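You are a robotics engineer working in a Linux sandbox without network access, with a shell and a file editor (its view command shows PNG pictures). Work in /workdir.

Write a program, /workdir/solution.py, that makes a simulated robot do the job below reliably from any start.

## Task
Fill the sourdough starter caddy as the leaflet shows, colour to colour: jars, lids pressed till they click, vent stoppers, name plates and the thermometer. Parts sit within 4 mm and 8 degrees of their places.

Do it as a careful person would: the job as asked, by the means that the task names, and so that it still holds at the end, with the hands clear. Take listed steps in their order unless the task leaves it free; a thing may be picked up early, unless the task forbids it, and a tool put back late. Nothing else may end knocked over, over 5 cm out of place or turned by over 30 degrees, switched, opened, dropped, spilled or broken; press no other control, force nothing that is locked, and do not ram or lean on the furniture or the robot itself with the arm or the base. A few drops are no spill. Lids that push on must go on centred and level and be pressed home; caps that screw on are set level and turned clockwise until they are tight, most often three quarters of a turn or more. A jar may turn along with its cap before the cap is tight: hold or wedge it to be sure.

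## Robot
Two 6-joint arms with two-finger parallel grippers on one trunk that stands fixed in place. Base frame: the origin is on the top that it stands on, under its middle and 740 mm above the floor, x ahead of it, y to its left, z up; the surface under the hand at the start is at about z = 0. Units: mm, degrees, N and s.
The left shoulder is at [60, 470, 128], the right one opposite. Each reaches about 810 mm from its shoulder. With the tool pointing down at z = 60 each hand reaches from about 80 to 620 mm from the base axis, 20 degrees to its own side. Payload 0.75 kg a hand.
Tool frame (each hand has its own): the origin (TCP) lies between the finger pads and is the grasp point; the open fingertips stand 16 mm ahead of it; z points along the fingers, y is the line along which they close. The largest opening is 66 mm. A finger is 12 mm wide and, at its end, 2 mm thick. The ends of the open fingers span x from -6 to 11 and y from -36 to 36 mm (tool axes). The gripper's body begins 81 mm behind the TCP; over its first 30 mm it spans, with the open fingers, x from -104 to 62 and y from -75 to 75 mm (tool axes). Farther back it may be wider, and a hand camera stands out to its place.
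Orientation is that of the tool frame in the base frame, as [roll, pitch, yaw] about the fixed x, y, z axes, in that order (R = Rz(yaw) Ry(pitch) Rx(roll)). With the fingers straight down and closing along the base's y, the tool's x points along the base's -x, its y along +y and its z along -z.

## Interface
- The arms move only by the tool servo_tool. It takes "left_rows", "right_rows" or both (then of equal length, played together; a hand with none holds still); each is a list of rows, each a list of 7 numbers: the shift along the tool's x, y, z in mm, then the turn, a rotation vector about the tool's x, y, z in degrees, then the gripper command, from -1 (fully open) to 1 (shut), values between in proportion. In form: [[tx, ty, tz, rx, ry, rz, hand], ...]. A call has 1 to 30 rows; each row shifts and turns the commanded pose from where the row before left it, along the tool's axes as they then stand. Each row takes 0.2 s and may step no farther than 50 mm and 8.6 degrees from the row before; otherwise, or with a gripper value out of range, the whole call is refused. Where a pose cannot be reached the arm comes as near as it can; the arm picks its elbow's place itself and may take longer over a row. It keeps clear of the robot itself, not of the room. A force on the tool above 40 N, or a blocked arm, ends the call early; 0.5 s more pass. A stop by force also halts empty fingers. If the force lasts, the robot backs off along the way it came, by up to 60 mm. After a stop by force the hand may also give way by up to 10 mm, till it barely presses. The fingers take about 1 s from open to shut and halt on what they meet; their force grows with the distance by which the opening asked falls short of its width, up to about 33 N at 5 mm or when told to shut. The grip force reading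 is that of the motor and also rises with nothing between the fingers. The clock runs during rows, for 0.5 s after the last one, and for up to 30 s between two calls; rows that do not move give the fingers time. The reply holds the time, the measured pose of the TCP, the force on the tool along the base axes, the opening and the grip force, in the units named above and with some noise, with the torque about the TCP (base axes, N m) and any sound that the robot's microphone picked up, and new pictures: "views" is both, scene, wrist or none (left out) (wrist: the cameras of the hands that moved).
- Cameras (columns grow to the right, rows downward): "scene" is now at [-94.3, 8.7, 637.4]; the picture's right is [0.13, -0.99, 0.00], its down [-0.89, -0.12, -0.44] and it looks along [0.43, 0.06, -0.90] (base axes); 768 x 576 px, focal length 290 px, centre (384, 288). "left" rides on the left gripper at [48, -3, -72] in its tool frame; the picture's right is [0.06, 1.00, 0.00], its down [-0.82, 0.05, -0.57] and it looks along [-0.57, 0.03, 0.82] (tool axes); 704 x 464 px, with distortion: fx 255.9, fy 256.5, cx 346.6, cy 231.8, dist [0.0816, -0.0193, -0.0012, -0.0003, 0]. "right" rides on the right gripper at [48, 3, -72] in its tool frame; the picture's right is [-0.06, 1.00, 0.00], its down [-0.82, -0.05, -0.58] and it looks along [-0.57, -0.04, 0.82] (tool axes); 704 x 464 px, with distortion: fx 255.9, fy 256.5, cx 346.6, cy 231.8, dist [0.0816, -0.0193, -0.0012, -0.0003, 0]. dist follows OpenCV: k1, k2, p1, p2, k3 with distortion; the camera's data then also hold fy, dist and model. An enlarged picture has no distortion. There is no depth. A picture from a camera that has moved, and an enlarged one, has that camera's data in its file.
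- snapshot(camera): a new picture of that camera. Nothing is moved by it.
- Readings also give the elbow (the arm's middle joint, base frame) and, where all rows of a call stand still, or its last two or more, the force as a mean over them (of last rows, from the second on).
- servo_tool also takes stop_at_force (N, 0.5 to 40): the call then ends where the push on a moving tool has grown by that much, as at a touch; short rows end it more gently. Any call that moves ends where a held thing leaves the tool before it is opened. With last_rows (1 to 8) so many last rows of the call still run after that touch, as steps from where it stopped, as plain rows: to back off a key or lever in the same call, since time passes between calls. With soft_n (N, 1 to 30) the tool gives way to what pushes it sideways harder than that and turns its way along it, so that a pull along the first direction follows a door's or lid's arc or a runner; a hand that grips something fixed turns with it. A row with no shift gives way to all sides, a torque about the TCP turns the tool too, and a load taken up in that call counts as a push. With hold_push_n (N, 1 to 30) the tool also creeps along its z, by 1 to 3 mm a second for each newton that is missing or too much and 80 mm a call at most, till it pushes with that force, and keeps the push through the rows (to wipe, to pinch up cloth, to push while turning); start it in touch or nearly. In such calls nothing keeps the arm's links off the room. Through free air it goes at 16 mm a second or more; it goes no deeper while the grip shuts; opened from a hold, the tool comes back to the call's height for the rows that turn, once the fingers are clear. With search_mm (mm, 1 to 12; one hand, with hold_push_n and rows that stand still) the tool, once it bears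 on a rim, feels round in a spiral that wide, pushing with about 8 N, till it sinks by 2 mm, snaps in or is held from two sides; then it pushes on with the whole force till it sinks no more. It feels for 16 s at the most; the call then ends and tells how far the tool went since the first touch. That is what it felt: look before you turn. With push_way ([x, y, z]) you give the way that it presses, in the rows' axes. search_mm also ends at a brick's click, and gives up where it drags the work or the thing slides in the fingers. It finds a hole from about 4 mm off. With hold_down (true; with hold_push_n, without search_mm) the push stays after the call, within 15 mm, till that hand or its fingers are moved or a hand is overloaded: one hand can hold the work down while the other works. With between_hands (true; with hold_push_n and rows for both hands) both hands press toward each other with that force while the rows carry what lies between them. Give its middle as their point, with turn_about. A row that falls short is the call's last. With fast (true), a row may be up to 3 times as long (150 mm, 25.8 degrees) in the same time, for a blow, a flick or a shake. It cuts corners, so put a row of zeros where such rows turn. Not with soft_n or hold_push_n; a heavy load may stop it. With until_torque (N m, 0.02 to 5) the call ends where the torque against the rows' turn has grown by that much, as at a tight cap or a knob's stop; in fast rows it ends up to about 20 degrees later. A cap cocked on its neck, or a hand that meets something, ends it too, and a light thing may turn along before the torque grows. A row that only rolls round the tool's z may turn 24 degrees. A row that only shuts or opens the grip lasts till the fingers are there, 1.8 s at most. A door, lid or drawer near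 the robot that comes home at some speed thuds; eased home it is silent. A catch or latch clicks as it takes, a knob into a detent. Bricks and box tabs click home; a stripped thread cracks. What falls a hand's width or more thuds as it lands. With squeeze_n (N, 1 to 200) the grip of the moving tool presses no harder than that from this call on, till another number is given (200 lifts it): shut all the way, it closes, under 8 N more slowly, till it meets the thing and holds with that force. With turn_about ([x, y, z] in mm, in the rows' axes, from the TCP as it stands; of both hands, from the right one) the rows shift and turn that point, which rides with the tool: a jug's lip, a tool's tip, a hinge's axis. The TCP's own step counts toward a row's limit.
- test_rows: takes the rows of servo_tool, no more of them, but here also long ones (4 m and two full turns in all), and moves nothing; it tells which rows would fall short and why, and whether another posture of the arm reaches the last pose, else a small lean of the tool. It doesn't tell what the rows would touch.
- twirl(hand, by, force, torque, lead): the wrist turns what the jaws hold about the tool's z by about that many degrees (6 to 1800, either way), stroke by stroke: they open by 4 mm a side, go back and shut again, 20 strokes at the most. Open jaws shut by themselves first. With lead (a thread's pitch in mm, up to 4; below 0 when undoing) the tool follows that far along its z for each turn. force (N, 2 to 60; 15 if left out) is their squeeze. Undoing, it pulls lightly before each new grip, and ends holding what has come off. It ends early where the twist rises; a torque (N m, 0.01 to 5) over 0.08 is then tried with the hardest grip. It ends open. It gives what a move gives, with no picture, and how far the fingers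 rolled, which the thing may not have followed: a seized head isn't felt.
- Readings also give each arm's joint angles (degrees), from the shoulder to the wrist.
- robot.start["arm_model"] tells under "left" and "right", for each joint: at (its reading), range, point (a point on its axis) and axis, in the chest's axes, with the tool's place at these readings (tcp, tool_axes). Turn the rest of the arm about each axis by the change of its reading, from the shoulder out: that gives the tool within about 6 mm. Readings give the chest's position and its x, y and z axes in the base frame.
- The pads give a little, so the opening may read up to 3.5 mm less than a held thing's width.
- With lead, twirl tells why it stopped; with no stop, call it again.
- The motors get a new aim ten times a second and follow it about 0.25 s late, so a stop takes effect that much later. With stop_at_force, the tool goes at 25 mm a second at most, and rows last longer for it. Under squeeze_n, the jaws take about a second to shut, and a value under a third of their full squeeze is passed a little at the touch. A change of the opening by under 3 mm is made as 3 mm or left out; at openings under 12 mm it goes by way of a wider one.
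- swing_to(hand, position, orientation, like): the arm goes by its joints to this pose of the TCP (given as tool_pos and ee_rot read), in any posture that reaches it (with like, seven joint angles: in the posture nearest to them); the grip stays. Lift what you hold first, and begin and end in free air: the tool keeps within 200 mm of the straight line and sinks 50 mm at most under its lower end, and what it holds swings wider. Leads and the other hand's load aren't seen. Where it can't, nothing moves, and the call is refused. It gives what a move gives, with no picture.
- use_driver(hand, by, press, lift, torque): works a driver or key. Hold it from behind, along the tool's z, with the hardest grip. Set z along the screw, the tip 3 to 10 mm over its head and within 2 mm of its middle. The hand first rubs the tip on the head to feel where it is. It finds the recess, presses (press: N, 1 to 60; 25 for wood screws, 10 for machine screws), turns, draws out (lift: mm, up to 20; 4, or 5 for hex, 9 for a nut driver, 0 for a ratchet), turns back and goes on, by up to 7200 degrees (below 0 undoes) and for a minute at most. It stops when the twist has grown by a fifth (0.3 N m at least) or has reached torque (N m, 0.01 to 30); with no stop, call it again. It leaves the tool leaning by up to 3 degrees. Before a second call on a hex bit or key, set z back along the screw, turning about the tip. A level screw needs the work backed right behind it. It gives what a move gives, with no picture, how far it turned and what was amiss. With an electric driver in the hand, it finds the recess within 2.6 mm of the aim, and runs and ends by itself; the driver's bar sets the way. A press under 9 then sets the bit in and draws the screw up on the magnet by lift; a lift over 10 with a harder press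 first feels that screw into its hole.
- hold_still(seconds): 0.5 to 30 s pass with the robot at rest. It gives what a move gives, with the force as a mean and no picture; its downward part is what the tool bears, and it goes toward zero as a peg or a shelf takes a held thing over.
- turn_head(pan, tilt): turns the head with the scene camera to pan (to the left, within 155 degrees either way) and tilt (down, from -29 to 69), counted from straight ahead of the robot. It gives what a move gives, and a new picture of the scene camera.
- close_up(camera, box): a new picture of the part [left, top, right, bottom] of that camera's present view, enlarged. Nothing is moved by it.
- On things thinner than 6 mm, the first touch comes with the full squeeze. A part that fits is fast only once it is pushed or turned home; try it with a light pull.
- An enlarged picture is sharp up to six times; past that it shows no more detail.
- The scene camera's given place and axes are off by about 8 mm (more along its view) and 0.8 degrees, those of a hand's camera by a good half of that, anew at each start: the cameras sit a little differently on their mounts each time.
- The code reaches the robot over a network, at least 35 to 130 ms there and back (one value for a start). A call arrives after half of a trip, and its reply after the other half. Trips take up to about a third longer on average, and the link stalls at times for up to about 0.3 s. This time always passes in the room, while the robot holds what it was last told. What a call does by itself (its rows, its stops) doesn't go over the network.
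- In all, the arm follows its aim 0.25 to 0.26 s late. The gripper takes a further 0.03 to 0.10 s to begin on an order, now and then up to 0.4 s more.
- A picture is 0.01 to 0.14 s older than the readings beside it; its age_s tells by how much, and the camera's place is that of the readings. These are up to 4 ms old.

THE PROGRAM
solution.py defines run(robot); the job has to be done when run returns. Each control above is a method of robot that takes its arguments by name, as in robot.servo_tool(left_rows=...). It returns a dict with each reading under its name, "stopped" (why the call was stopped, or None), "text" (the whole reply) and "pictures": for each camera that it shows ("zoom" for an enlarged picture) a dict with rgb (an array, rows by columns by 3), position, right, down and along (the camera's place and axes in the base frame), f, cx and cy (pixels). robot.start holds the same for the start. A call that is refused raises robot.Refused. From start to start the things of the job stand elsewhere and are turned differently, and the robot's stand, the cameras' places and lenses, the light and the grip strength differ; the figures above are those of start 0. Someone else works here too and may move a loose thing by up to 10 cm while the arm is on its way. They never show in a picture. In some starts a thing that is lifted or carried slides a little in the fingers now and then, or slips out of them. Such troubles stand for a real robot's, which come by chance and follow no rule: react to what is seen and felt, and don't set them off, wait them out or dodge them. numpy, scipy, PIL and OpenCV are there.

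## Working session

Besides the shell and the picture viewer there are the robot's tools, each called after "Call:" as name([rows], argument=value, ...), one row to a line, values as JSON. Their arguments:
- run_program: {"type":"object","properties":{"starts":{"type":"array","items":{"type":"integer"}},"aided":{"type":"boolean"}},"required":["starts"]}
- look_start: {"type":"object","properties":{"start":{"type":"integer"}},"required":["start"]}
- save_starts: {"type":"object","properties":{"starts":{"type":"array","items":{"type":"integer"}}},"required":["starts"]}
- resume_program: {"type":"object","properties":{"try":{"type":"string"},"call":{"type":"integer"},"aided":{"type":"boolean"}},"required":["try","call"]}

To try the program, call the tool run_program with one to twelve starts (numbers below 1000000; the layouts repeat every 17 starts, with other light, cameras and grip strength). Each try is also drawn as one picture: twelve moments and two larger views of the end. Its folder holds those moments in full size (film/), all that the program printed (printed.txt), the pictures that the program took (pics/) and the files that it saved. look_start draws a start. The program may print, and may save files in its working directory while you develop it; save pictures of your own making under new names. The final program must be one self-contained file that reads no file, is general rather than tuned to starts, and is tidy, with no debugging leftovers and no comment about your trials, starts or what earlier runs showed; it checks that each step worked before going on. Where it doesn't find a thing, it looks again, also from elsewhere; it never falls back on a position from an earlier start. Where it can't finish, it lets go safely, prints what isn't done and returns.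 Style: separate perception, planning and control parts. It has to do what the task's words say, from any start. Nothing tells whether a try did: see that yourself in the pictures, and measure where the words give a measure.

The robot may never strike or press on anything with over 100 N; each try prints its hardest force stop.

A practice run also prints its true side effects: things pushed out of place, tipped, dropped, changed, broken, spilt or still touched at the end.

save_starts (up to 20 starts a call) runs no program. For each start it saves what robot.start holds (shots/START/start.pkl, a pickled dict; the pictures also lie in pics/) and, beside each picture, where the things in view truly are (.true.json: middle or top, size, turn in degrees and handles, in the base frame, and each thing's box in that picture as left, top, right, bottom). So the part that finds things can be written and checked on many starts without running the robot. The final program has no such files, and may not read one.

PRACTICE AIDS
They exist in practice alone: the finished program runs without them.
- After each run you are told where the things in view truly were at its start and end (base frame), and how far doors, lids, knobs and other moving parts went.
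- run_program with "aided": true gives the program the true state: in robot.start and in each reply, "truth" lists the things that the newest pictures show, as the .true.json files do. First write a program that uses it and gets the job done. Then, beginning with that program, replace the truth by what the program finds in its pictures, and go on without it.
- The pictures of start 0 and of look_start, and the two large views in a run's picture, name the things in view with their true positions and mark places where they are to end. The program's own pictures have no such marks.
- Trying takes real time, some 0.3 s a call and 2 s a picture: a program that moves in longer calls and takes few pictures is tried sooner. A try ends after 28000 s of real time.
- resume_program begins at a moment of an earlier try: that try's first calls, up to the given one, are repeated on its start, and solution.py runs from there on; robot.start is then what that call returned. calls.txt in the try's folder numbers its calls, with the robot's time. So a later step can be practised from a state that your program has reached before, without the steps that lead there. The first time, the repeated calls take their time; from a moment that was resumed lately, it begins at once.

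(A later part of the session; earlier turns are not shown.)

```bash
cd /workdir; cat src/60_control.py src/70_hand.py
```

```text
# ======================================================================================
# Control: the link to the robot, its head and its arms
# ======================================================================================

class Trouble(Exception):
    """A step did not go as planned."""


class Link:
    """Passes calls to the robot and keeps its newest readings."""

    def __init__(self, robot):
        self.robot = robot
        self.readings = robot.start
        self.clicks = 0

    def call(self, name, **arguments):
        try:
            reply = getattr(self.robot, name)(**arguments)
        except self.robot.Refused as refusal:
            raise Trouble(f"{name} was refused: {refusal}") from None
        if "left_tool_pos" in reply:
            self.readings = reply
        self.clicks += any(sound in str(reply.get("heard")) for sound in ("click", "snap"))
        if reply.get("heard"): dbg('  HEARD', reply["heard"])  #dbg
        return reply

    def close_up(self, camera, box):
        return self.call("close_up", camera=camera, box=[int(edge) for edge in box])["pictures"]["zoom"]


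class Head:
    """The scene camera; its view is pieced together from enlarged pictures."""

    def __init__(self, link):
        self.link = link
        self.mount = np.eye(4)      # the camera's true pose in the frame of its reported one

    def look(self, pan=0):
        rows, columns = np.array(self.link.call("turn_head", pan=pan, tilt=60)["pictures"]["scene"]["rgb"].shape[:2]) // 3
        tiles = [[self.link.close_up("scene", np.array([i, j, i + 1, j + 1]) * [columns, rows, columns, rows])
                  for i in range(3)] for j in range(3)]
        first = tiles[0][0]
        view = View(np.vstack([np.hstack([tile["rgb"] for tile in row]) for row in tiles]), first["f"],
                    np.array([first["cx"], first["cy"]]) - 0.5, camera_pose(first) @ self.mount)
        view.rgb = cv2.transform(view.rgb, np.diag(colour_gains(view, grid(range(100, 600, 10), range(-500, 500, 10), [0]))))
        return view


class Arm:
    """Moves one arm through joint angles, allowing for its sag and for the play from friction."""

    PLAY = np.array([0.16, 0.3, 0.05, 0.15, 0.16, 0.2])
    PLAY_PER_LEVER = np.array([0, 0.1, 0.09, 0.1, 0.18, 0])
    SAG_PER_LEVER = np.array([0, 0.16, 0.08, 0.25, 0.12, 0])
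    JERK = np.array([0.04, 0.1, 0.1, 0.14, 0.1, 0.1])
    STIFFNESS = np.array([43, 265, 227, 10.4, 37, 10.4]) * 1000 * np.radians(1) ** 2

    def __init__(self, link, side):
        self.link, self.side = link, side
        picture = link.call("snapshot", camera=side)["pictures"][side]
        self.lens = View(picture["rgb"], picture["f"], np.array([picture["cx"], picture["cy"]]), camera_pose(picture))
        self.model = ArmModel(side, inverse(forward(side, self.joints)[0]) @ self.lens.pose)
        self.aim = self.joints              # the joint angles that the motors were last sent to
        self.lean = np.zeros(6)             # the way in which each joint was last driven
        self.bias = np.zeros(6)             # what the model of sag and play leaves unexplained
        self.grip = 1 - 2 * min(self.opening, FULL_OPENING) / FULL_OPENING
        self.gains = np.ones(3)             # even out the camera's colour cast

    def reading(self, name):
        return self.link.readings[f"{self.side}_{name}"]

    @property
    def opening(self):
        return self.reading("width")

    @property
    def lift_force(self):
        return self.reading("contact_force")[2]

    @property
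    def joints(self):
        """The joint readings, made finer with the reading of the tool's position."""
        joints = np.delete(self.reading("joint angles"), 2) * JOINT_SIGNS[self.side]
        slopes = jacobian(self.side, joints)
        miss = self.reading("tool_pos") - forward(self.side, joints)[0][:3, 3]
        return joints + slopes.T @ np.linalg.solve(slopes @ slopes.T + np.eye(3), miss)

    @property
    def tool(self):
        return self.model.tool(self.joints)

    def lead(self, joints):
        """How far the aim must be ahead of the joints to keep them going as they lean."""
        lever = -jacobian(self.side, joints, (0, 0, -110))[2]
        return self.lean * (self.PLAY + self.PLAY_PER_LEVER * np.abs(lever)) - self.SAG_PER_LEVER * lever

    def send(self, aims, **options):
        """Plays rows that lead through the aims, splitting those that are too long."""
        path = [self.aim]
        for aim in aims:
            step = difference(*forward(self.side, [aim, path[-1]])[0])
            path.extend(np.linspace(path[-1], aim, int(max(length(step[:3]) / 45, length(step[3:]) / 7.5)) + 2)[1:])
        poses = forward(self.side, path)[0]
        steps = inverse(poses[:-1]) @ poses[1:]
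        rows = np.c_[steps[:, :3, 3], turn_vector(steps[:, :3, :3]), np.full(len(steps), self.grip)]
        for first in range(0, len(rows), 30):
            reply = self.link.call("servo_tool", **{f"{self.side}_rows": rows[first:first + 30].tolist()}, **options)
            self.aim = path[min(first + 30, len(rows))]
            if reply["stopped"] or "out of reach" in reply["text"]:
                self.aim, self.bias = self.joints, np.zeros(6)
                raise Trouble(reply["stopped"] or "the arm fell short")

    def swing(self, joints):
        """Goes by the robot's own way to some joint angles, which also makes the aim known."""
        pose = forward(self.side, joints)[0]
        self.link.call("swing_to", hand=self.side, position=pose[:3, 3].tolist(),
                       orientation=Rotation.from_matrix(pose[:3, :3]).as_euler("xyz", degrees=True).tolist(),
                       like=np.insert(joints * JOINT_SIGNS[self.side], 2, 0).tolist())
        self.aim, self.lean, self.bias = joints, np.zeros(6), np.zeros(6)

    def drive(self, goals, free=True, slack=0.05):
        """Takes the joints through some angles, a row each; in free air it learns from the miss."""
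        aims, reached, driven = [], self.joints, np.zeros(6, bool)
        for goal in goals:
            moves = np.abs(goal - reached) > slack
            self.lean = np.where(moves, np.sign(goal - reached), self.lean)
            reached, driven = np.where(moves, goal, reached), driven | moves
            aims.append(np.where(driven, reached + self.bias + self.lead(reached), self.aim))
        self.send(aims)
        if free:
            self.bias = np.where(driven, self.aim - self.joints - self.lead(self.joints), self.bias).clip(-1, 1)

    def follow(self, waypoints, pace=25.0, free=True):
        """Drives through joint waypoints at up to so many mm a row, easing in and out."""
        path = np.vstack([self.joints, waypoints])
        path = np.vstack([path[:1]] + [np.linspace(a, b, 13)[1:] for a, b in zip(path, path[1:])])
        poses = forward(self.side, path)[0]
        steps = inverse(poses[:-1]) @ poses[1:]
        effort = np.max([length(steps[:, :3, 3]) / pace, length(turn_vector(steps[:, :3, :3])) / 7,
                         np.abs(np.diff(path, axis=0)).max(1) / 12], 0)
        effort = np.r_[0, np.cumsum(effort + 1e-6)]
        rows = np.arange(int(effort[-1] + min(effort[-1], 2.5)) + 1)
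        progress = np.cumsum(np.minimum(np.minimum(rows + 1, rows[::-1] + 0.6), 3))
        progress = progress / progress[-1] * effort[-1]
        self.drive(np.array([np.interp(progress, effort, angles) for angles in path.T]).T, free)

    def move(self, pose, pace=12.0, free=True):
        """Takes the tool to a nearby pose along a straight line."""
        start = self.tool
        shares = np.linspace(0, 1, 5)[1:, None]
        self.follow(self.model.joints(nudged(start, shares * difference(pose, start))), pace, free)

    def nudge(self, slopes, miss):
        """Makes up a miss with as few joints as will do, since each moves in jerks."""
        best = (np.inf, None)
        for count in (1, 2, 3):
            for chosen in map(list, itertools.combinations(range(5), count)):
                part = slopes[:, chosen]
                step = np.linalg.solve(part.T @ part + 0.2 * np.eye(count), part.T @ miss)
                jerk = np.where(np.sign(step) == self.lean[chosen], 1, 1.5) * self.JERK[chosen]
                cost = length(part @ step - miss) ** 2 + ((part * jerk) ** 2).sum() + 0.2 * step @ step
                best = min(best, (cost, np.eye(6)[:, chosen] @ step), key=lambda option: option[0])
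        self.drive([self.joints + best[1]], slack=1e-3)

    def settle(self, pose, point, sideways, upward, tries=10, slant=Z):
        """Brings a point of the tool to where the pose has it, along and across an upward slant."""
        measure = np.linalg.inv(np.c_[X, Y, slant])
        weights = np.diag([1, 1, min(1, 1.5 * sideways / upward)])
        log = []  #dbg
        for attempt in range(tries):
            miss = measure @ (placed(pose, point) - placed(self.tool, point))
            log.append(str(miss))  #dbg
            askew = length(difference(pose, self.tool)[3:]) > 1.8
            if length(miss[:2]) < sideways * (1 + attempt / 10) and abs(miss[2]) < upward and not askew:
                break
            if askew or length(miss[:2]) > 4 or abs(miss[2]) > 10:
                self.move(pose, pace=6)
            else:
                miss[2] *= abs(miss[2]) > 0.8 * upward
                self.nudge(weights @ measure @ self.model.slopes(self.joints, point), weights @ miss)
        dbg('  settle', len(log) - 1, ' '.join(log), difference(self.tool, pose)[3:])  #dbg

    def height_over(self, pose, point):
        return (placed(self.tool, point) - placed(pose, point))[2]

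    def thread(self, pose, point):
        """Lets a point of the tool sink through its place in the pose, by the shoulder alone."""
        joints = self.model.joints(pose)
        slopes = self.model.slopes(joints, point)
        rise = np.eye(6)[1] / slopes[2, 1]
        self.settle(self.model.tool(joints + 6 * rise), point, 0.5, 2.5, slant=slopes @ rise)
        height = self.height_over(pose, point)
        if variant():  #dbg
            old = self.lead(self.joints); self.lean[[2, 4]] *= 0.3; self.aim0 = self.aim + self.lead(self.joints) - old  #dbg
            self.lean[1] = 1; g = (self.joints + self.bias + self.lead(self.joints))[1]  #dbg
            self.send([np.where(np.eye(6)[1], g - share * (height + 3) * rise, self.aim0) for share in (0.4, 0.7, 1)])  #dbg
            dbg('  poised', np.linalg.inv(np.c_[X, Y, slopes @ rise]) @ (placed(self.tool, point) - placed(pose, point)), self.lift_force); return  #dbg
        self.drive([self.joints - share * (height + 3) * rise for share in (0.4, 0.7, 1)], free=False)
        dbg('  poised', np.linalg.inv(np.c_[X, Y, slopes @ rise]) @ (placed(self.tool, point) - placed(pose, point)), self.lift_force)  #dbg

    def lower(self, pose, point, force, overshoot):
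        """Lowers a point of the tool toward a pose, and a little beyond, till it bears on something."""
        aimed = height = self.height_over(pose, point)
        log = []  #dbg
        while height > -overshoot and height - aimed < 14:
            aimed -= np.clip(aimed / 2, 3.5, 10)
            self.move(shift(aimed * Z) @ pose, pace=5, free=False)
            before, height = height, self.height_over(pose, point)
            log.append('%.1f/%.0fN' % (height, self.lift_force))  #dbg
            if self.lift_force > (force if before - height < 1.5 else force + 7):
                break
        dbg('  lower', *log, difference(self.tool, pose))  #dbg
        return height

    def push(self, joints, point, force):
        """Aims so far beyond some joint angles that a point of the tool pushes straight down."""
        self.lean = np.zeros(6)
        aim = joints + self.lead(joints) - self.model.slopes(joints, point)[2] * force / self.STIFFNESS
        self.send(np.linspace(self.aim, aim, 3)[1:])

    def press_till_click(self, point, force):
        """Presses harder and harder, from a touch, till something is heard or the force is reached."""
        joints, effort, heard = self.joints, 12, self.link.clicks
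        log = []  #dbg
        while self.link.clicks == heard and (missing := force - self.lift_force) > 2 and effort < 1.5 * force:
            effort += min(0.7 * missing, 6)
            joints[1] = self.joints[1]
            self.push(joints, point, effort)
            log.append('e%.0f:%s' % (effort, self.reading("contact_force")))  #dbg
        dbg('  press', *log, self.link.clicks - heard)  #dbg
        self.push(self.joints, point, 12)

    def set_grip(self, opening, squeeze=200):
        self.grip = float(np.clip(1 - 2 * opening / FULL_OPENING, -1, 1))
        self.send([self.aim], squeeze_n=squeeze)

    def look(self, points=None):
        """A view from the hand's camera, enlarged so far that it still takes in the points."""
        size = np.array(self.lens.rgb.shape[1::-1])
        middle, share = size * [0.5, 0.4], 0.7
        if points is not None:
            pixels = replace(self.lens, pose=self.tool @ self.model.camera).project(points)
            middle, share = (pixels.min(0) + pixels.max(0)) / 2, np.clip((np.ptp(pixels, axis=0) / size).max(), 0.3, 0.9)
        half = share * size / 2
        middle = middle.clip(half, size - half)
        picture = self.link.close_up(self.side, np.r_[middle - half, middle + half])
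        joints = backward(self.side, camera_pose(picture) @ inverse(self.model.nominal_camera))
        tool, opening = self.model.tool(joints), min(self.opening, FULL_OPENING)
        return View(cv2.transform(picture["rgb"], np.diag(self.gains)), picture["f"], np.array([picture["cx"], picture["cy"]]) - 0.5,
                    tool @ self.model.camera, [placed(tool, hull) for hull in finger_hulls(opening)],
                    joints, opening)


# ======================================================================================
# Control: what a hand does with the parts
# ======================================================================================

class CaddyMoved(Trouble):
    """The caddy is not where it was last seen."""


def surroundings(kind, pose, margin):
    """Points that enclose a part with a margin."""
    return (placed(pose, surface(kind))[:, None] + margin * np.r_[np.eye(3), -np.eye(3)]).reshape(-1, 3)


class Hand:
    # Views of the caddy that bring out the arm's errors: heading, lean, distance, and how far short they aim.
    SIGHTINGS = ((0, 0, 220, 0), (60, 20, 200, 40), (100, 30, 210, 60), (30, -20, 250, 0),
                 (0, 30, 180, 90), (-40, -15, 240, 0), (-100, 30, 210, 60), (-60, 15, 190, 40))
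    # Where to try, in the seat's axes, when a part has come down on the rim.
    PECKS = ((0, 0), (0, 0), (0, 1), (0, -1), (1, 0), (-1, 0), (1, 1.7), (-1, -1.7), (-1, 1.7), (1, -1.7))

    def __init__(self, arm, bench):
        self.arm, self.model, self.bench = arm, arm.model, bench
        self.part = None            # what it holds
        self.held = None            # and that part's pose in the tool frame
        self.parked = False

    def planner(self, part=None):
        return Planner(self.bench, {self.arm.side: self.model}, part or self.part)

    def travel(self, joints):
        load = placed(self.held, surface(self.part.kind)) if self.part else None
        waypoints = self.planner().route(self.arm.side, self.arm.joints, joints, self.arm.opening, load)
        if waypoints is None:
            raise Trouble("no way is free")
        self.parked = False
        self.arm.follow(waypoints, 25 if self.part else 38)

    def park(self):
        if not self.parked:
            self.travel(PARKED[self.arm.side])
            self.arm.swing(PARKED[self.arm.side])
            self.parked = True

    def calibrate_camera(self):
        """Finds its camera's colour cast from the table, and its mount from the fingers."""
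        arm, planner = self.arm, self.planner()
        bare = grid(range(100, 600, 10), range(-500, 500, 10), [0])
        bare = bare[gaps(planner.things + self.bench.slabs(), bare) > 20]
        toward = heading(self.bench.caddy[:3, 3] - SHOULDER[arm.side])
        for swing in (0, 25, -25):
            self.travel(self.model.joints(frame(about(Z, toward + swing), SHOULDER[arm.side]) @ frame(about(Y, 180), [280, 0, 80])))
            view = arm.look()
            in_sight = sample(view.cover(planner.things), view.project(bare)) > 5e3
            if in_sight.sum() > 30:
                arm.gains = arm.gains * colour_gains(view, bare[in_sight])
            views = []
            for opening in (30, FULL_OPENING):
                arm.set_grip(opening)
                views.append(replace(arm.look(), pose=self.model.nominal_camera, blinds=[]))
            mount = find_camera_mount(views, self.model.nominal_camera)
            dbg('gains', arm.gains.round(2).tolist(), in_sight.sum())  #dbg
            if mount is not None:
                self.model.camera = mount
                return
        raise Trouble(f"the {arm.side} camera does not show the fingers")

    def calibrate_arm(self):
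        """Finds the arm's errors by looking at the caddy from all sides; tells if that worked."""
        caddy, sightings, misses = self.bench.caddy, [], []
        toward = about(Z, heading(caddy[:3, 3] - SHOULDER[self.arm.side]))
        self.model.errors[:] = 0
        for swing, lean, distance, short in self.SIGHTINGS:
            tool = frame(toward @ about(Z, swing) @ about(Y, 180 + lean))
            tool[:3, 3] = caddy[:3, 3] + 35 * Z - short * toward[:, 0] - placed(tool @ self.model.camera, distance * Z)
            tool[2, 3] = max(tool[2, 3], 140)
            while self.model.joints(tool)[2] < 45:
                tool[:3, 3] -= 5 * toward[:, 0]
            joints = self.model.joints(tool).clip(LOWEST_JOINTS, HIGHEST_JOINTS)
            if self.planner().clearances(self.arm.side, joints[None], FULL_OPENING)[0] < 30:
                continue
            self.travel(joints)
            view = self.arm.look()
            tool = self.model.tool(view.joints)
            fit = find_caddy_roughly_known(view, caddy, tool[:3, 3])
            dbg('cal', view.joints.round(0), fit.support, fit.count, difference(fit.pose, caddy))  #dbg
            if fit.support > 0.5 and fit.count > 80:
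                sightings.append((view.joints, inverse(tool) @ fit.pose, fit.covariance))
                misses = self.model.calibrate(sightings, caddy)
        dbg('errors', self.model.errors, misses)  #dbg
        return sum(miss < 2 for miss in misses) >= 5

    def take(self, part, tool):
        """Picks a part up; tells False if it is found to lie so that a new plan is needed."""
        arm, handling, expected = self.arm, HANDLING[part.kind], part.pose
        grip = inverse(expected) @ tool
        arm.set_grip(openings(part.kind)[0])
        self.travel(self.model.joints(lifted(tool, handling.hover)))
        views = [arm.look(surroundings(part.kind, expected, 35))]
        part.pose = find_part_nearby(views[0], self.bench, part)
        show('near', views[0], part, part.pose if part.pose is not None else expected)  #dbg
        if part.pose is None:
            raise Trouble(f"the {part} is not where it was")
        if not close_to(part.pose, expected, 12, 8):
            return False
        arm.move(lifted(part.pose @ grip, handling.hover - 28))
        views.append(arm.look(surroundings(part.kind, part.pose, 15)))
        fit = refit_part(views, self.bench, part, part.pose, [3, 3, 3, 1, 1, 3])
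        dbg('  second look', fit.support, difference(fit.pose, part.pose), true_error(part, fit.pose))  #dbg
        show('second', views[1], part, fit.pose)  #dbg
        if fit.support < 0.55:
            arm.move(lifted(tool, handling.hover))
            return False
        tool = fit.pose @ grip
        arm.settle(lifted(tool, handling.hover - 32), FINGERTIP, 2, 6)
        arm.move(lifted(tool, 2), pace=8)
        if arm.height_over(tool, FINGERTIP) > 10:
            raise Trouble(f"the fingers met something on their way to the {part}")
        arm.settle(tool, FINGERTIP, 1.2, 1, tries=3)
        before = arm.tool
        arm.set_grip(0, DANGLING_SQUEEZE if part.kind == "thermometer" else 200)
        dbg('  gripped', arm.opening, arm.reading('finger_force'), arm.lift_force)  #dbg
        if not -4.5 < arm.opening - handling.width < 2.5:
            arm.set_grip(openings(part.kind)[0])
            raise Trouble(f"the fingers missed the {part}")
        self.part, self.held = part, centred(part.kind, inverse(before) @ fit.pose)
        arm.move(shift(14 * Z) @ arm.tool, pace=5, free=False)
        if part.kind == "thermometer":
            self.dangle(tool)
        else:
            arm.move(lifted(tool, handling.hover), pace=15)
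        return True

    def dangle(self, tool):
        """Lifts the loosely held thermometer by its dial till it hangs, and then holds it fast."""
        self.arm.follow([self.planner().raised(self.arm.side, self.arm.joints, tool[2, 3] + share * DANGLING_RISE)
                         for share in (0.3, 0.6, 1)], pace=8)
        self.arm.send([self.arm.aim] * 5)
        self.arm.set_grip(0)
        dial = placed(self.held, HANDLING["thermometer"].height * Z)
        upward = self.arm.tool[2, :3] * [1, 0, 1]
        self.held = shift(dial) @ frame(turn_between(self.held[:3, 2], upward)) @ shift(-dial) @ self.held

    def check_hold(self, sunk=False):
        """Sees how the part now sits between the fingers; gives its pose on the bench."""
        part = self.part
        if self.arm.opening < HANDLING[part.kind].width - 8:
            raise Trouble(f"the {part} slipped from the fingers")
        view = self.arm.look(surroundings(part.kind, self.arm.tool @ self.held, 8))
        tool = self.model.tool(view.joints)
        fit = fit_in_hand(view, tool, part, self.held, sunk=sunk)
        dbg('  in hand', fit.support, fit.count, difference(fit.pose, self.held), 'w', self.arm.opening, true_error(part, tool @ fit.pose))  #dbg
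        show('held', view, part, tool @ fit.pose)  #dbg
        if fit.support > 0.4:
            self.held = fit.pose
        return tool @ self.held

    def tool_for(self, pose):
        """The tool pose, near the present one, that has the held part at a pose."""
        return aligned(self.part.kind, pose, self.arm.tool @ self.held) @ inverse(self.held)

    def bring(self, target):
        """Carries the part over the target, or over a layover if its hold does not allow that."""
        for _ in range(3):
            self.check_hold()
            way = self.planner().way_to_put(self.held, target)
            if way is None:
                raise Trouble(f"the {self.part} cannot be put down as it is held")
            held, hover = self.held, HANDLING[self.part.kind].hover
            self.travel(self.model.joints(shift(hover * Z) @ way[1]))
            self.check_hold()
            if close_to(self.held, held, 8, 8):
                break
        return way[0]

    def sight(self, seat):
        """Where the hand's own camera sees a seat: by the lid that it lies in, else by the caddy."""
        bench, arm = self.bench, self.arm
        hiding = [solid.at(arm.tool @ self.held) for solid in SHAPES[self.part.kind]]
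        if self.part.kind == "stopper":
            lid = min((part for part in bench.parts if part.kind == "lid" and part.place is not None),
                      key=lambda part: length((part.pose - seat)[:3, 3]))
            landmark, outline, view = lid.pose, part_outline(lid), arm.look(surroundings("lid", lid.pose, 12))
        else:
            landmark, outline, view = bench.caddy, caddy_outline, arm.look(BOARD.at(bench.caddy).corners())
            hiding += bench.others(self.part)
        fit = refit([view], outline, landmark, [3, 3, 1.5, 0.3, 0.3, 0.7], hiding)
        seen = fit.pose @ inverse(landmark) @ seat
        dbg('  caddy', fit.support, fit.count, difference(seen, seat))  #dbg
        show('caddy', view, outline, fit.pose)  #dbg
        if fit.support < 0.5 or not close_to(seen, seat, 7, 3):
            raise CaddyMoved("the caddy is not where it was")
        return seen

    def insert(self, seat):
        """Puts the held part into a seat, and gives the seat as it was seen."""
        arm, kind = self.arm, self.part.kind
        handling, heard = HANDLING[kind], arm.link.clicks
        arm.move(shift((handling.travel + 12) * Z) @ self.tool_for(self.sight(seat)))
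        for peck in self.PECKS:
            self.check_hold()
            seen = self.sight(seat)
            tool, tip = self.tool_for(seen @ shift([*peck, 0])), placed(self.held, SHAPES[kind][0].low * Z)
            arm.thread(shift(handling.travel * Z) @ tool, tip)
            arm.lower(tool, tip, handling.touch, 5)
            if kind == "lid" and arm.link.clicks == heard:
                arm.press_till_click(tip, LID_PRESS)
            reached = self.check_hold(sunk=True)
            arm.push(arm.joints, tip, 3)
            dbg('  height', difference(reached, aligned(kind, seen, reached)))  #dbg
            if arm.link.clicks > heard or close_to(reached, aligned(kind, seen, reached), 6, 10):
                return seen
            arm.move(shift((handling.travel + 12) * Z) @ tool, pace=8, free=False)
        raise Trouble(f"the {self.part} does not go in")

    def set_down(self, pose):
        """Lowers the held part on to something flat."""
        arm, tool, middle = self.arm, self.tool_for(pose), self.held[:3, 3]
        arm.move(shift(12 * Z) @ tool)
        arm.settle(shift(8 * Z) @ tool, middle, 3, 4, tries=2)
        arm.lower(tool, middle, 7, 12)
        arm.push(arm.joints, middle, 2)

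    def let_go(self):
        """Opens the fingers and rises; the part is taken to stay where it is."""
        part, tool = self.part, self.arm.tool
        part.pose, self.part = tool @ self.held, None
        self.arm.set_grip(openings(part.kind)[1])
        self.arm.move(lifted(tool, HANDLING[part.kind].hover - 15))

    def withdraw(self):
        """After trouble: rises, and puts down what it still holds."""
        arm, part = self.arm, self.part
        if part and arm.opening < 3:
            part.pose = self.part = None
        arm.move(shift(40 * Z) @ arm.tool, free=False)
        if self.part:
            pose = self.bring(None)
            self.set_down(pose)
            self.let_go()
            part.pose = pose

    def inspect(self, part, seat):
        """The pose of a part that was just put into a seat; None if it is not there."""
        view = self.arm.look(surroundings(part.kind, seat, 20))
        seat = aligned(part.kind, seat, part.pose)
        fit = refit_part([view], self.bench, part, seat, [1.5, 1.5, 2, 3, 3, 1])
        dbg('  inspect', fit.support, fit.count, difference(fit.pose, seat), true_error(part, seat))  #dbg
        show('done', view, part, fit.pose)  #dbg
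        return fit.pose if fit.support > 0.45 else None

    def press_home(self, seat):
        """Presses on a lid with the fingertips, on either side of its vent."""
        arm = self.arm
        tool = frame(arm.tool[:3, :3], placed(seat, SHAPES["lid"][0].high * Z)) @ shift(-FINGERTIP)
        arm.set_grip(30)
        arm.settle(shift(16 * Z) @ tool, FINGERTIP, 1, 3)
        arm.lower(tool, FINGERTIP, 8, 8)
        arm.press_till_click(FINGERTIP, LID_PRESS)
        arm.move(shift(35 * Z) @ tool, free=False)
        arm.set_grip(FULL_OPENING)
```

```bash
cd /workdir; cat src/80_job.py; cat src/30_find.py
```

```text
# ======================================================================================
# The job
# ======================================================================================

class Job:
    ATTEMPTS = 12       # for each part

    def __init__(self, robot):
        self.link = Link(robot)
        self.head = Head(self.link)
        self.bench = Bench()
        self.hands = {side: Hand(Arm(self.link, side), self.bench) for side in SHOULDER}
        self.setbacks = []
        self.attempts = {part: 0 for part in self.bench.parts}

    def park(self, but=None):
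        for hand in self.hands.values():
            if hand is not but:
                hand.park()

    def find_furniture(self, view):
        """Finds the table and the boards, and levels the scene camera by them."""
        mats = find_mats(view, find_table(view))
        change = levelling(view, mats)
        self.head.mount = self.head.mount @ inverse(view.pose) @ change @ view.pose
        view.pose = change @ view.pose
        self.bench.table = find_table(view)
        self.bench.mats = [levelled(change @ mat.pose) for mat in mats]
        self.bench.caddy = levelled(find_caddy(view, self.bench.table).pose)

    def prepare(self):
        bench = self.bench
        for side, hand in self.hands.items():
            hand.arm.swing(PARKED[side])
            hand.parked = True
        view = self.head.look()
        self.find_furniture(view)
        anchor(bench)  #dbg
        for other in itertools.chain([view], map(self.head.look, (20, -20))):
            bench.leaflet = find_leaflet(other, bench.table).pose
            bench.colour_order = read_colour_order(other, bench.leaflet)
            if bench.colour_order:
                break
        else:
            raise Trouble("the leaflet cannot be read")
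        find_parts(view, bench)
        report(bench)  #dbg
        for hand in self.hands.values():
            hand.calibrate_camera()
            for _ in range(3):
                caddy, fitted = bench.caddy, hand.calibrate_arm()
                self.survey()
                if fitted and bench.caddy is caddy:
                    break
            else:
                raise Trouble(f"the {hand.arm.side} arm cannot be calibrated")

    def survey(self):
        """Brings the bench up to date with a view from the head."""
        self.park()
        bench, view = self.bench, self.head.look()
        in_hand = [hand.part for hand in self.hands.values()]
        fit = refit([view.around(bench.caddy[:3, 3], 200)], caddy_outline, bench.caddy, [3, 3, 0.1, 0.01, 0.01, 2], bench.others())
        dbg('survey caddy', fit.support, fit.count, difference(fit.pose, bench.caddy))  #dbg
        if fit.support < 0.5 or not close_to(fit.pose, bench.caddy, 2.5, 1):
            bench.move_caddy(levelled(find_caddy(view, bench.table).pose))
        known = {part: part.pose for part in bench.parts if part.pose is not None and part not in in_hand}
        marks = {part: refit_part([view.around(pose[:3, 3], 90)], bench, part, pose, [3, 3, 1, 2, 2, 3]) for part, pose in known.items()}
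        dbg('survey', ' '.join('%s%s %.2f/%.0f' % (part.kind[0], (part.colour or '')[:1], fit.support, fit.count) for part, fit in marks.items()))  #dbg
        for part, fit in marks.items():
            if fit.support < 0.5:
                part.pose = None
        find_parts(view, bench)
        for part, pose in known.items():
            if part.place is not None and (part.pose is None or length((part.pose - pose)[:3, 3]) < 30):
                part.pose = pose
            elif part.pose is not pose:
                part.place = None
        report(bench)  #dbg

    def search(self, part):
        """Looks for a part with the head turned either way, then with the hands' cameras."""
        self.survey()
        for pan in (25, -25):
            if part.pose is None:
                find_parts(self.head.look(pan), self.bench)
        for hand, (bearing, reach) in itertools.product(self.hands.values(), ((0, 380), (30, 420), (60, 340))):
            if part.pose is None:
                shoulder = SHOULDER[hand.arm.side]
                self.park(but=hand)
                hand.travel(hand.model.joints(frame(about(Z, -np.sign(shoulder[1]) * bearing), shoulder) @ frame(about(Y, 195), [reach, 0, 80])))
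                hand.arm.set_grip(FULL_OPENING)
                find_parts(hand.arm.look(), self.bench)

    def open_places(self, part):
        """The places that are ready for a part."""
        if part.kind == "thermometer":
            return [0]
        beneath = {"lid": "jar", "stopper": "lid"}.get(part.kind)
        filled = {(other.kind, other.place) for other in self.bench.parts}
        return [place for place, colour in enumerate(self.bench.colour_order)
                if part.colour in (colour, None) and (part.kind, place) not in filled and (not beneath or (beneath, place) in filled)]

    def next_task(self):
        """A part and its place; within a step the farthest to go comes first, a troublesome one last."""
        def urgency(task):
            part, place = task
            apart = 0 if part.pose is None else length((self.bench.seat(part.kind, place) - part.pose)[:2, 3])
            return -STEPS.index(part.kind), -(self.attempts[part] // 4), self.attempts[part] % 4 > 0, apart

        return max(((part, place) for part in self.bench.parts if part.place is None and self.attempts[part] < self.ATTEMPTS
                    for place in self.open_places(part)), key=urgency, default=None)

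    def carry(self, part, place):
        """Brings a part to its place, or one leg nearer to it."""
        bench = self.bench
        if part.pose is None:
            self.search(part)
        if part.pose is None:
            self.attempts[part] += 3
            raise Trouble(f"the {part} is nowhere to be seen")
        planner = Planner(bench, {side: hand.model for side, hand in self.hands.items()}, part)
        move = planner.next_move(bench.seat(part.kind, place), self.setbacks)
        if move is None:
            self.attempts[part] += 3
            raise Trouble(f"the {part} cannot be reached")
        hand = self.hands[move.side]
        self.park(but=hand)
        self.setbacks.append((move.side, move.take))
        if hand.take(part, move.take):
            self.setbacks.pop()
            self.deliver(hand, move.target, place)

    def deliver(self, hand, target, place):
        bench, part, heard = self.bench, hand.part, self.link.clicks
        for _ in range(3):
            pose = hand.bring(target)
            if bench.floor(pose[:3, 3]) < BOARD.high:
                hand.set_down(pose)
                hand.let_go()
                part.pose = aligned(part.kind, pose, part.pose)
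                return
            try:
                seat = hand.insert(pose)
                break
            except CaddyMoved:
                on_caddy = inverse(bench.caddy) @ pose
                self.survey()
                target = bench.caddy @ on_caddy
        else:
            raise Trouble("the caddy cannot be made out")
        hand.let_go()
        part.pose = aligned(part.kind, pose, part.pose)
        if close_to(pose, bench.seat(part.kind, place), 1, 1):
            if part.kind == "lid" and self.link.clicks == heard:
                hand.press_home(seat)
            found = hand.inspect(part, seat)
            if found is None:
                part.place = place
                self.survey()
            elif self.link.clicks > heard or (part.kind != "lid" and close_to(found, aligned(part.kind, seat, found), 6, 7)):
                part.place = place
            else:
                part.pose = found

    def recover(self):
        """Frees the hands, gently, and sees what has changed."""
        for hand in self.hands.values():
            if hand.part or not hand.parked:
                hand.withdraw()
        self.survey()

    def do(self):
        """Works through the steps, with a look at the whole bench after each."""
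        self.prepare()
        while task := self.next_task():
            self.attempts[task[0]] += 1
            if skip(task[0]): continue  #dbg
            dbg('TASK', *task)  #dbg
            try:
                self.carry(*task)
            except Trouble as trouble:
                print(f"{task[0]}: {trouble}")
                dbg('TROUBLE', trouble)  #dbg
                self.recover()
            following = self.next_task()
            if not following or following[0].kind != task[0].kind:
                self.survey()

    def unfinished(self):
        return [str(part) for part in self.bench.parts if part.place is None]


def run(robot):
    robot = Spy(robot)  #dbg
    job = Job(robot)
    try:
        job.do()
    except Trouble as trouble:
        print(f"Stopped: {trouble}")
    print("Not done: " + ", ".join(job.unfinished()) if job.unfinished() else "The caddy is filled.")
# ======================================================================================
# Perception: finding things
# ======================================================================================

def find_camera_mount(views, nominal):
    """The camera's pose in the tool frame, from views that are posed in the tool frame."""
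    offsets = grid(range(-12, 13), range(-11, 12), range(-16, 17, 2))
    score = 0
    for view in views:
        edges, = finger_outline(view, np.eye(4))
        dark = cv2.GaussianBlur(likeness(view.rgb, "finger"), (0, 0), 2)
        pixels = view.project(edges.points[::2] + offsets[:, None])
        inside, outside = (sample(dark, pixels + way * edges.normals[::2], np.nan) for way in (3, -3))
        score = score + np.nansum(inside - outside, 1)
    fit = fit_pose(views, finger_outline, shift(offsets[score.argmax()]), [6] * 3 + [0.3] * 3, (6, 4, 2, 2))
    dbg('fingers', fit.support, difference(fit.pose, np.eye(4)))  #dbg
    return inverse(fit.pose) @ nominal if fit.support > 0.5 else None


def steel_on_wood(view, scale):
    """Bright lines next to wood, for a picture with about so many pixels to the mm."""
    steel = likeness(view.rgb, "steel")
    ridges = cv2.GaussianBlur(steel, (0, 0), 2 * scale) - cv2.GaussianBlur(steel, (0, 0), 6 * scale)
    wood = cv2.GaussianBlur(likeness(view.rgb, "wood"), (0, 0), 6 * scale)
    return np.clip(ridges, -0.5, 0.5) * np.minimum(3 * wood, 1) * (view.cover() > 5e3)


def find_caddy_roughly_known(view, caddy, pivot):
    """The caddy in a view whose own pose may be off by some degrees about the pivot."""
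    evidence = steel_on_wood(view, view.focal / length(caddy[:3, 3] - view.pose[:3, 3]))
    points = placed(caddy, np.concatenate(steel_curves())[::3, 0])
    angles = np.arange(-8.75, 9, 1.25)
    swings = shift(pivot) @ frame(turn(grid(angles, angles, angles))) @ shift(-pivot)
    fits = []
    for rise in (-8, 0, 8):
        score = sample(evidence, view.project(placed(swings, points + rise * Z))).sum(1)
        fits += [fit_pose([view], caddy_outline, swing @ shift(rise * Z) @ caddy, [30] * 3 + [5] * 3, (9, 6, 4, 3, 2))
                 for swing in swings[np.argsort(-score)[:2]]]
    return max(fits, key=lambda fit: fit.count)


def from_above(view, height, step=4):
    """Evenly spaced spots on a level square round the robot's work, and their colours."""
    steps = np.arange(-840, 841, step, dtype=np.float32)
    spots = np.stack(np.broadcast_arrays(300 + steps, steps[:, None], np.float32(height)), -1)
    return spots, sample(view.rgb, view.project(spots))


def find_table(view):
    spots, rgb = from_above(view, 0)
    seen = cv2.morphologyEx(np.uint8(likeness(rgb, "table") > 0.95), cv2.MORPH_OPEN, np.ones((9, 9)))
    xs, ys = spots[0, seen.sum(0) > 100, 0], spots[seen.sum(1) > 60, 0, 1]
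    return box(np.ptp(xs) / 2, np.ptp(ys) / 2, -30, 0, (xs[0] + xs[-1]) / 2, (ys[0] + ys[-1]) / 2)


def best_rectangles(spots, evidence, shape, count):
    """Scores and poses, up to half a turn, with which a box's footprint covers most evidence."""
    middle, step = (len(spots) // 2,) * 2, spots[0, 1, 0] - spots[0, 0, 0]
    for _ in range(count):
        places = []
        for yaw in range(-90, 90, 3):
            turning = cv2.getRotationMatrix2D(middle, yaw, 1)
            turned = cv2.warpAffine(evidence, turning, evidence.shape)
            _, score, _, pixel = cv2.minMaxLoc(cv2.blur(turned, (int(2 * shape.a / step), int(2 * shape.b / step))))
            column, row = (cv2.invertAffineTransform(turning) @ (*pixel, 1)).round().clip(0, len(spots) - 1)
            places.append((score, frame(about(Z, yaw), spots[int(row), int(column)] * [1, 1, 0])))
        score, pose = max(places, key=lambda place: place[0])
        evidence = evidence * (shape.at(pose).distance(spots) > 10)
        yield score, pose


def find_slabs(view, table, slab, cue, count):
    spots, rgb = from_above(view, slab.high)
    return best_rectangles(spots, likeness(rgb, cue) * (table.distance(spots) < slab.high + 1), slab, count)


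def fit_slab(view, outline, poses, spread, solids=()):
    view = view.around(poses[0][:3, 3], 260)
    sight = unit(poses[0][:3, 3] - view.pose[:3, 3])
    offsets = grid(range(-20, 21, 4), range(-20, 21, 4), np.linspace(-1, 1, 7) * spread[2]) @ [X, Y, sight]
    poses = seek(view, outline, poses, offsets, 3, solids)
    fits = [fit_pose([view], outline, pose, spread, (14, 10, 6, 4, 3, 2, 2), solids) for pose in poses]
    return max(fits, key=lambda fit: fit.count)


def find_caddy(view, table):
    (_, pose), = find_slabs(view, table, BOARD, "wood", 1)
    return fit_slab(view, caddy_outline, [pose, pose @ frame(about(Z, 180))], [30, 30, 0.1, 0.01, 0.01, 10])


def find_mats(view, table):
    """The parts boards, the left one first."""
    fits = [fit_slab(view, mat_outline, [pose], [40, 40, 40, 3, 3, 10]) for _, pose in find_slabs(view, table, MAT, "mat", 2)]
    return sorted(fits, key=lambda fit: -fit.pose[1, 3])


def levelling(view, fits):
    """The change of the camera's pose that puts flat things, fitted freely, on the table."""
    eye = view.pose[:3, 3]

    def change(values):
        return shift(eye + values[0] * Z) @ frame(turn([*values[1:], 0])) @ shift(-eye)

    def residuals(values):
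        misses = [np.linalg.solve(np.linalg.cholesky(fit.covariance[2:5, 2:5]),
                                  difference(change(values) @ fit.pose, levelled(fit.pose))[2:5]) for fit in fits]
        return np.r_[np.concatenate(misses) / 2, values / [12, 1, 1]]

    return change(least_squares(residuals, np.zeros(3), loss="soft_l1").x)


def levelled(pose):
    return frame(about(Z, heading(pose[:3, 0])), pose[:3, 3] * [1, 1, 0])


def find_leaflet(view, table):
    middle = table.pose[:3, 3] + 0.6 * table.a * X
    poses = [frame(about(Z, yaw) @ about(Y, LEAFLET_LEAN), middle) for yaw in range(-24, 25, 4)]
    poses = seek(view.shrunk(3), leaflet_outline, poses, grid(range(-160, 161, 10), range(-400, 401, 12), [0]), 2)
    fits = [fit_pose([view], leaflet_outline, pose, [20, 20, 0.1, 0.1, 0.1, 5], (12, 8, 4, 3)) for pose in poses[:2]]
    return max(fits, key=lambda fit: fit.count)


def read_colour_order(view, leaflet):
    """The colours of the lids from left to right in the leaflet's last panel, the view from above."""
    spots = grid([0], np.arange(-LEAFLET.b, -LEAFLET.b / 2 + 2), np.arange(20, 0.35 * LEAFLET.high))
    rgb = sample(view.rgb, view.project(placed(leaflet, spots))).reshape(len(set(spots[:, 1])), -1, 3)
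    lids = {}
    for colour in COLOURS:
        _, strength, _, (_, across) = cv2.minMaxLoc(cv2.blur(likeness(rgb, colour), (13, 13)))
        if strength > 0.15:
            lids[colour] = across
    dbg('leaflet', lids)  #dbg
    if len(lids) == len(COLOURS) and np.ptp(np.diff(sorted(lids.values()))) < 9:
        return sorted(lids, key=lids.get, reverse=True)
    return None


@functools.cache
def surface(kind):
    """Points on a part's surface."""
    points = []
    for solid in SHAPES[kind]:
        corners = solid.corners(12)
        foot, top = corners[corners[:, 2] == solid.low], corners[corners[:, 2] == solid.high]
        points.extend(np.linspace(foot, top, int((solid.high - solid.low) / 15) + 2))
    return np.concatenate(points)


def hovering(bench, kind, pose):
    """How far a part's lowest point is over what lies under it."""
    points = placed(pose, surface(kind))
    return (points[:, 2] - bench.floor(points + 0.1 * (pose[:3, 3] - points))).min()


def brought_to_rest(view, bench, kind, pose):
    """Slides a pose along the line of sight till the part rests on what lies under it."""
    sight = view.pose[:3, 3] - pose[:3, 3]
    poses = [shift(rise * sight / sight[2]) @ pose for rise in sorted(range(-12, 19), key=abs)]
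    return min(poses, key=lambda pose: max(abs(hovering(bench, kind, pose)), 0.6))


def standing_out(view, colour, scale):
    """A map of the pixels that have a colour; for none, of those that are whiter than the ground."""
    if colour:
        return likeness(view.rgb, colour)
    blue = view.rgb[..., 2]
    ground = cv2.medianBlur(blue, 2 * int(32 * scale) + 1)
    return likeness(view.rgb, "grey") * ramp(blue / (ground + np.float32(1)), 0.95, 1.2)


def likely_spots(view, bench, colour, count):
    """Places on the table, the likeliest first, that have a colour and hold no known part."""
    view = view.shrunk(2)
    scale = view.scale(view.at_height(view.centre, 0))
    known = bench.others() + ROBOT_BASE + ([] if colour else [LEAFLET.at(bench.leaflet)])
    evidence = standing_out(view, colour, scale) * (view.cover(known) > 5e3)
    evidence = cv2.GaussianBlur(evidence, (0, 0), 6 * scale)
    rows, columns = np.nonzero((evidence >= cv2.dilate(evidence, np.ones((11, 11)))) & (evidence > 0.08))
    spots = view.at_height(np.c_[columns, rows][np.argsort(-evidence[rows, columns])], 20)
    behind, aside, _ = placed(inverse(bench.leaflet), spots).T
    on_leaflet = (behind > 15) & (np.abs(aside) < LEAFLET.b + 0.4 * behind)
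    chosen = []
    for spot in spots[(bench.table.distance(spots) < 21) & ~on_leaflet]:
        if len(chosen) < count and all(length(spot - other) > 22 for other in chosen):
            chosen.append(spot)
    return chosen


def resting_poses(view, bench, part, spot):
    """The ways in which a part may lie so that its most telling side is seen at a spot."""
    for rotation in RESTING[part.kind]:
        landmark = rotation @ part_outline(part)(view, frame(rotation, spot))[0].points.mean(0)
        rise = landmark[2] - (surface(part.kind) @ rotation[2]).min()
        floor = bench.floor(view.at_height(view.project(spot), rise + 5) - landmark * (part.kind == "jar"))
        yield frame(rotation, view.at_height(view.project(spot), floor + rise) - landmark)


def mark_of(fit):
    """How much to believe in a part's fit; upright is the likeliest."""
    return fit.support * min(1, fit.count / 25) + 0.06 * fit.pose[2, 2]


def is_convincing(fit, kind):
    return mark_of(fit) > (0.78 if kind == "stopper" else 0.55)


def fit_loose_part(view, bench, part, spot, guesses=()):
    """The best of a part's resting poses near a spot, and of some guesses."""
    view = view.around(spot, {"stopper": 35, "thermometer": 130}.get(part.kind, 85))
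    others, spans = bench.others(part) + bench.fittings()[-1:], np.array([5, 4, 3, 2, 2]) * max(1, view.scale(spot) / 2)
    steps = np.arange(-10, 11, 2) if part.kind == "stopper" else np.arange(-20, 21, 2.5)
    offsets, blur = grid(steps, steps, [0]), 1.6 * view.scale(spot)
    for home in bench.homes(part.kind):
        if length(home[:3, 3] - spot) < 45:
            pose, = seek(view, part_outline(part, sunk=True), [home], offsets / 3, blur, others)
            fit = fit_pose([view], part_outline(part, sunk=True), pose, [3, 3, 0.3, 0.3, 0.3, 0.5], spans, others)
            if fit.support > 0.65:
                return replace(fit, pose=frame(fit.pose[:3, :3], [*fit.pose[:2, 3], home[2, 3]]))
    poses = seek(view, part_outline(part), resting_poses(view, bench, part, spot), offsets, blur, others)
    poses = poses[:3] + [pose for pose in poses[3:] if pose[2, 2] > 0.99][:1]
    poses += seek(view, part_outline(part), guesses, offsets, blur, others)
    lean = 8 if part.kind in ("jar", "lid") else 1.5
    fit = max((fit_pose([view], part_outline(part), pose, [10, 10, 1, lean, lean, 8], spans, others) for pose in poses), key=mark_of)
    return replace(fit, pose=brought_to_rest(view, bench, part.kind, fit.pose))


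def thermometer_fits(view, bench, part):
    """Fits the thermometer, either way round, to the clearest thin lines not accounted for."""
    spots, rgb = from_above(view, 10, 2)
    thin = ramp(cv2.absdiff(rgb, cv2.medianBlur(rgb, 9)).max(-1).astype(np.float32), 6, 22)
    known = bench.others() + bench.fittings() + bench.mat_rims() + ROBOT_BASE
    known += [replace(LEAFLET, a=12, b=LEAFLET.b + 8, low=-8).at(bench.leaflet), BOARD.at(bench.caddy)]
    thin *= (sample(view.cover(known), view.project(spots)) > 5e3) & (bench.table.distance(spots - 25 * Z) < -12)
    for strength, stem in best_rectangles(spots, thin, box(45, 2, 0, 10), 4):
        if strength > 0.2:
            piece = view.around(stem[:3, 3], 100)
            for dial in placed(stem, [(55, 0, 10), (-55, 0, 10)]):
                poses = [pose for pose in resting_poses(piece, bench, part, dial)
                         if angle_between(pose[:3, 2], dial - stem[:3, 3]) < 15]
                offsets = grid(range(-24, 25, 2), range(-8, 9, 2), [0]) @ stem[:3, :3].T
                pose = seek(piece, part_outline(part), poses, offsets, 1.3 * view.scale(dial), bench.others())[0]
                fit = fit_pose([piece], part_outline(part), pose, [10, 10, 1, 1.5, 1.5, 8], (4, 3, 2, 2), bench.others())
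                yield replace(fit, support=fit.support * min(1, 0.5 + strength),
                              pose=brought_to_rest(view, bench, part.kind, fit.pose))


def find_parts(view, bench):
    """Gives a pose to each part that has none and that the view shows."""
    for colour, kinds in [(colour, STEPS) for colour in COLOURS] + [(None, ["thermometer"]), (None, ["stopper"])]:
        wanted = [part for part in bench.parts if part.pose is None and part.colour == colour and part.kind in kinds]
        if not wanted:
            continue
        if kinds == ["thermometer"]:
            finds = [(fit, "thermometer") for fit in thermometer_fits(view, bench, wanted[0])]
        else:
            finds = [(fit_loose_part(view, bench, part, spot), kind)
                     for spot in likely_spots(view, bench, colour, len(wanted) + (2 if colour else 10))
                     for kind, part in {part.kind: part for part in wanted}.items()]
        finds.sort(key=lambda find: -mark_of(find[0]))
        dbg(colour, [(k[:3], round(float(mark_of(f)), 2), f.pose[:2, 3].round().tolist()) for f, k in finds[:len(wanted) + 2]])  #dbg
        for fit, kind in finds:
            takers = [part for part in wanted if part.kind == kind and part.pose is None]
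            core = placed(fit.pose, surface(kind) * 0.7)
            if takers and is_convincing(fit, kind) and all((solid.distance(core) < 0).mean() < 0.15 for solid in bench.others()):
                takers[0].pose = fit.pose


def refit(views, outline, pose, spread, solids=(), axes=np.eye(3)):
    """Fits an outline that is known to within twice its spread (mm and degrees along the axes)."""
    scale = views[-1].scale(pose[:3, 3])
    offsets = grid(*(1.5 * np.arange(-int(1.4 * doubt), int(1.4 * doubt) + 1) for doubt in spread[:3])) @ axes.T
    start, = seek(views[-1], outline, [pose], offsets[np.argsort(length(offsets))], min(1.2 * scale, 4), solids)
    return fit_pose(views, outline, start, spread, np.maximum(np.array([2.5, 1.5, 1, 0.6, 0.4]) * scale, 2), solids, axes, pose)


def refit_part(views, bench, part, pose, spread):
    sunk = part.place is not None or any(length((home - pose)[:3, 3]) < 15 for home in bench.homes(part.kind))
    return refit(views, part_outline(part, sunk), pose, spread, bench.others(part))


def find_part_nearby(view, bench, part):
    """How a part lies that is close to where it was thought to be; None if it is not there."""
    spot = placed(part.pose, part_outline(part)(view, part.pose)[0].points.mean(0))
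    fit = fit_loose_part(view, bench, part, spot, [part.pose])
    pose = aligned(part.kind, fit.pose, part.pose)
    dbg('  nearby', mark_of(fit), difference(pose, part.pose))  #dbg
    return pose if mark_of(fit) > 0.6 else None


def fit_in_hand(view, tool, part, held, solids=(), sunk=False):
    """The pose of a held part in the tool frame; it can slide and pivot between the pads."""
    outline, scale, axes = part_outline(part, sunk), view.scale(tool[:3, 3]), tool[:3, :3]
    pivoted = [tool @ shift(FINGERTIP / 2) @ frame(about(Y, angle)) @ shift(-FINGERTIP / 2) @ held for angle in range(-60, 61, 6)]
    offsets = grid(np.arange(-9, 10, 1.5), [0], np.arange(-9, 13, 1.5)) @ axes.T
    starts = [tool @ held] + seek(view, outline, pivoted, offsets, 0.8 * scale, solids)[:2]
    spans = np.maximum(np.array([2.5, 1.5, 1, 0.6, 0.4]) * scale, 2)
    fits = [fit_pose([view], outline, start, [3, 0.3, 3, 0.7, 8, 0.7], spans, solids, axes, tool @ held) for start in starts]
    fit = max(fits, key=lambda fit: fit.count * (1.05 if fit is fits[0] else 1))
    return replace(fit, pose=aligned(part.kind, inverse(tool) @ fit.pose, held))
```

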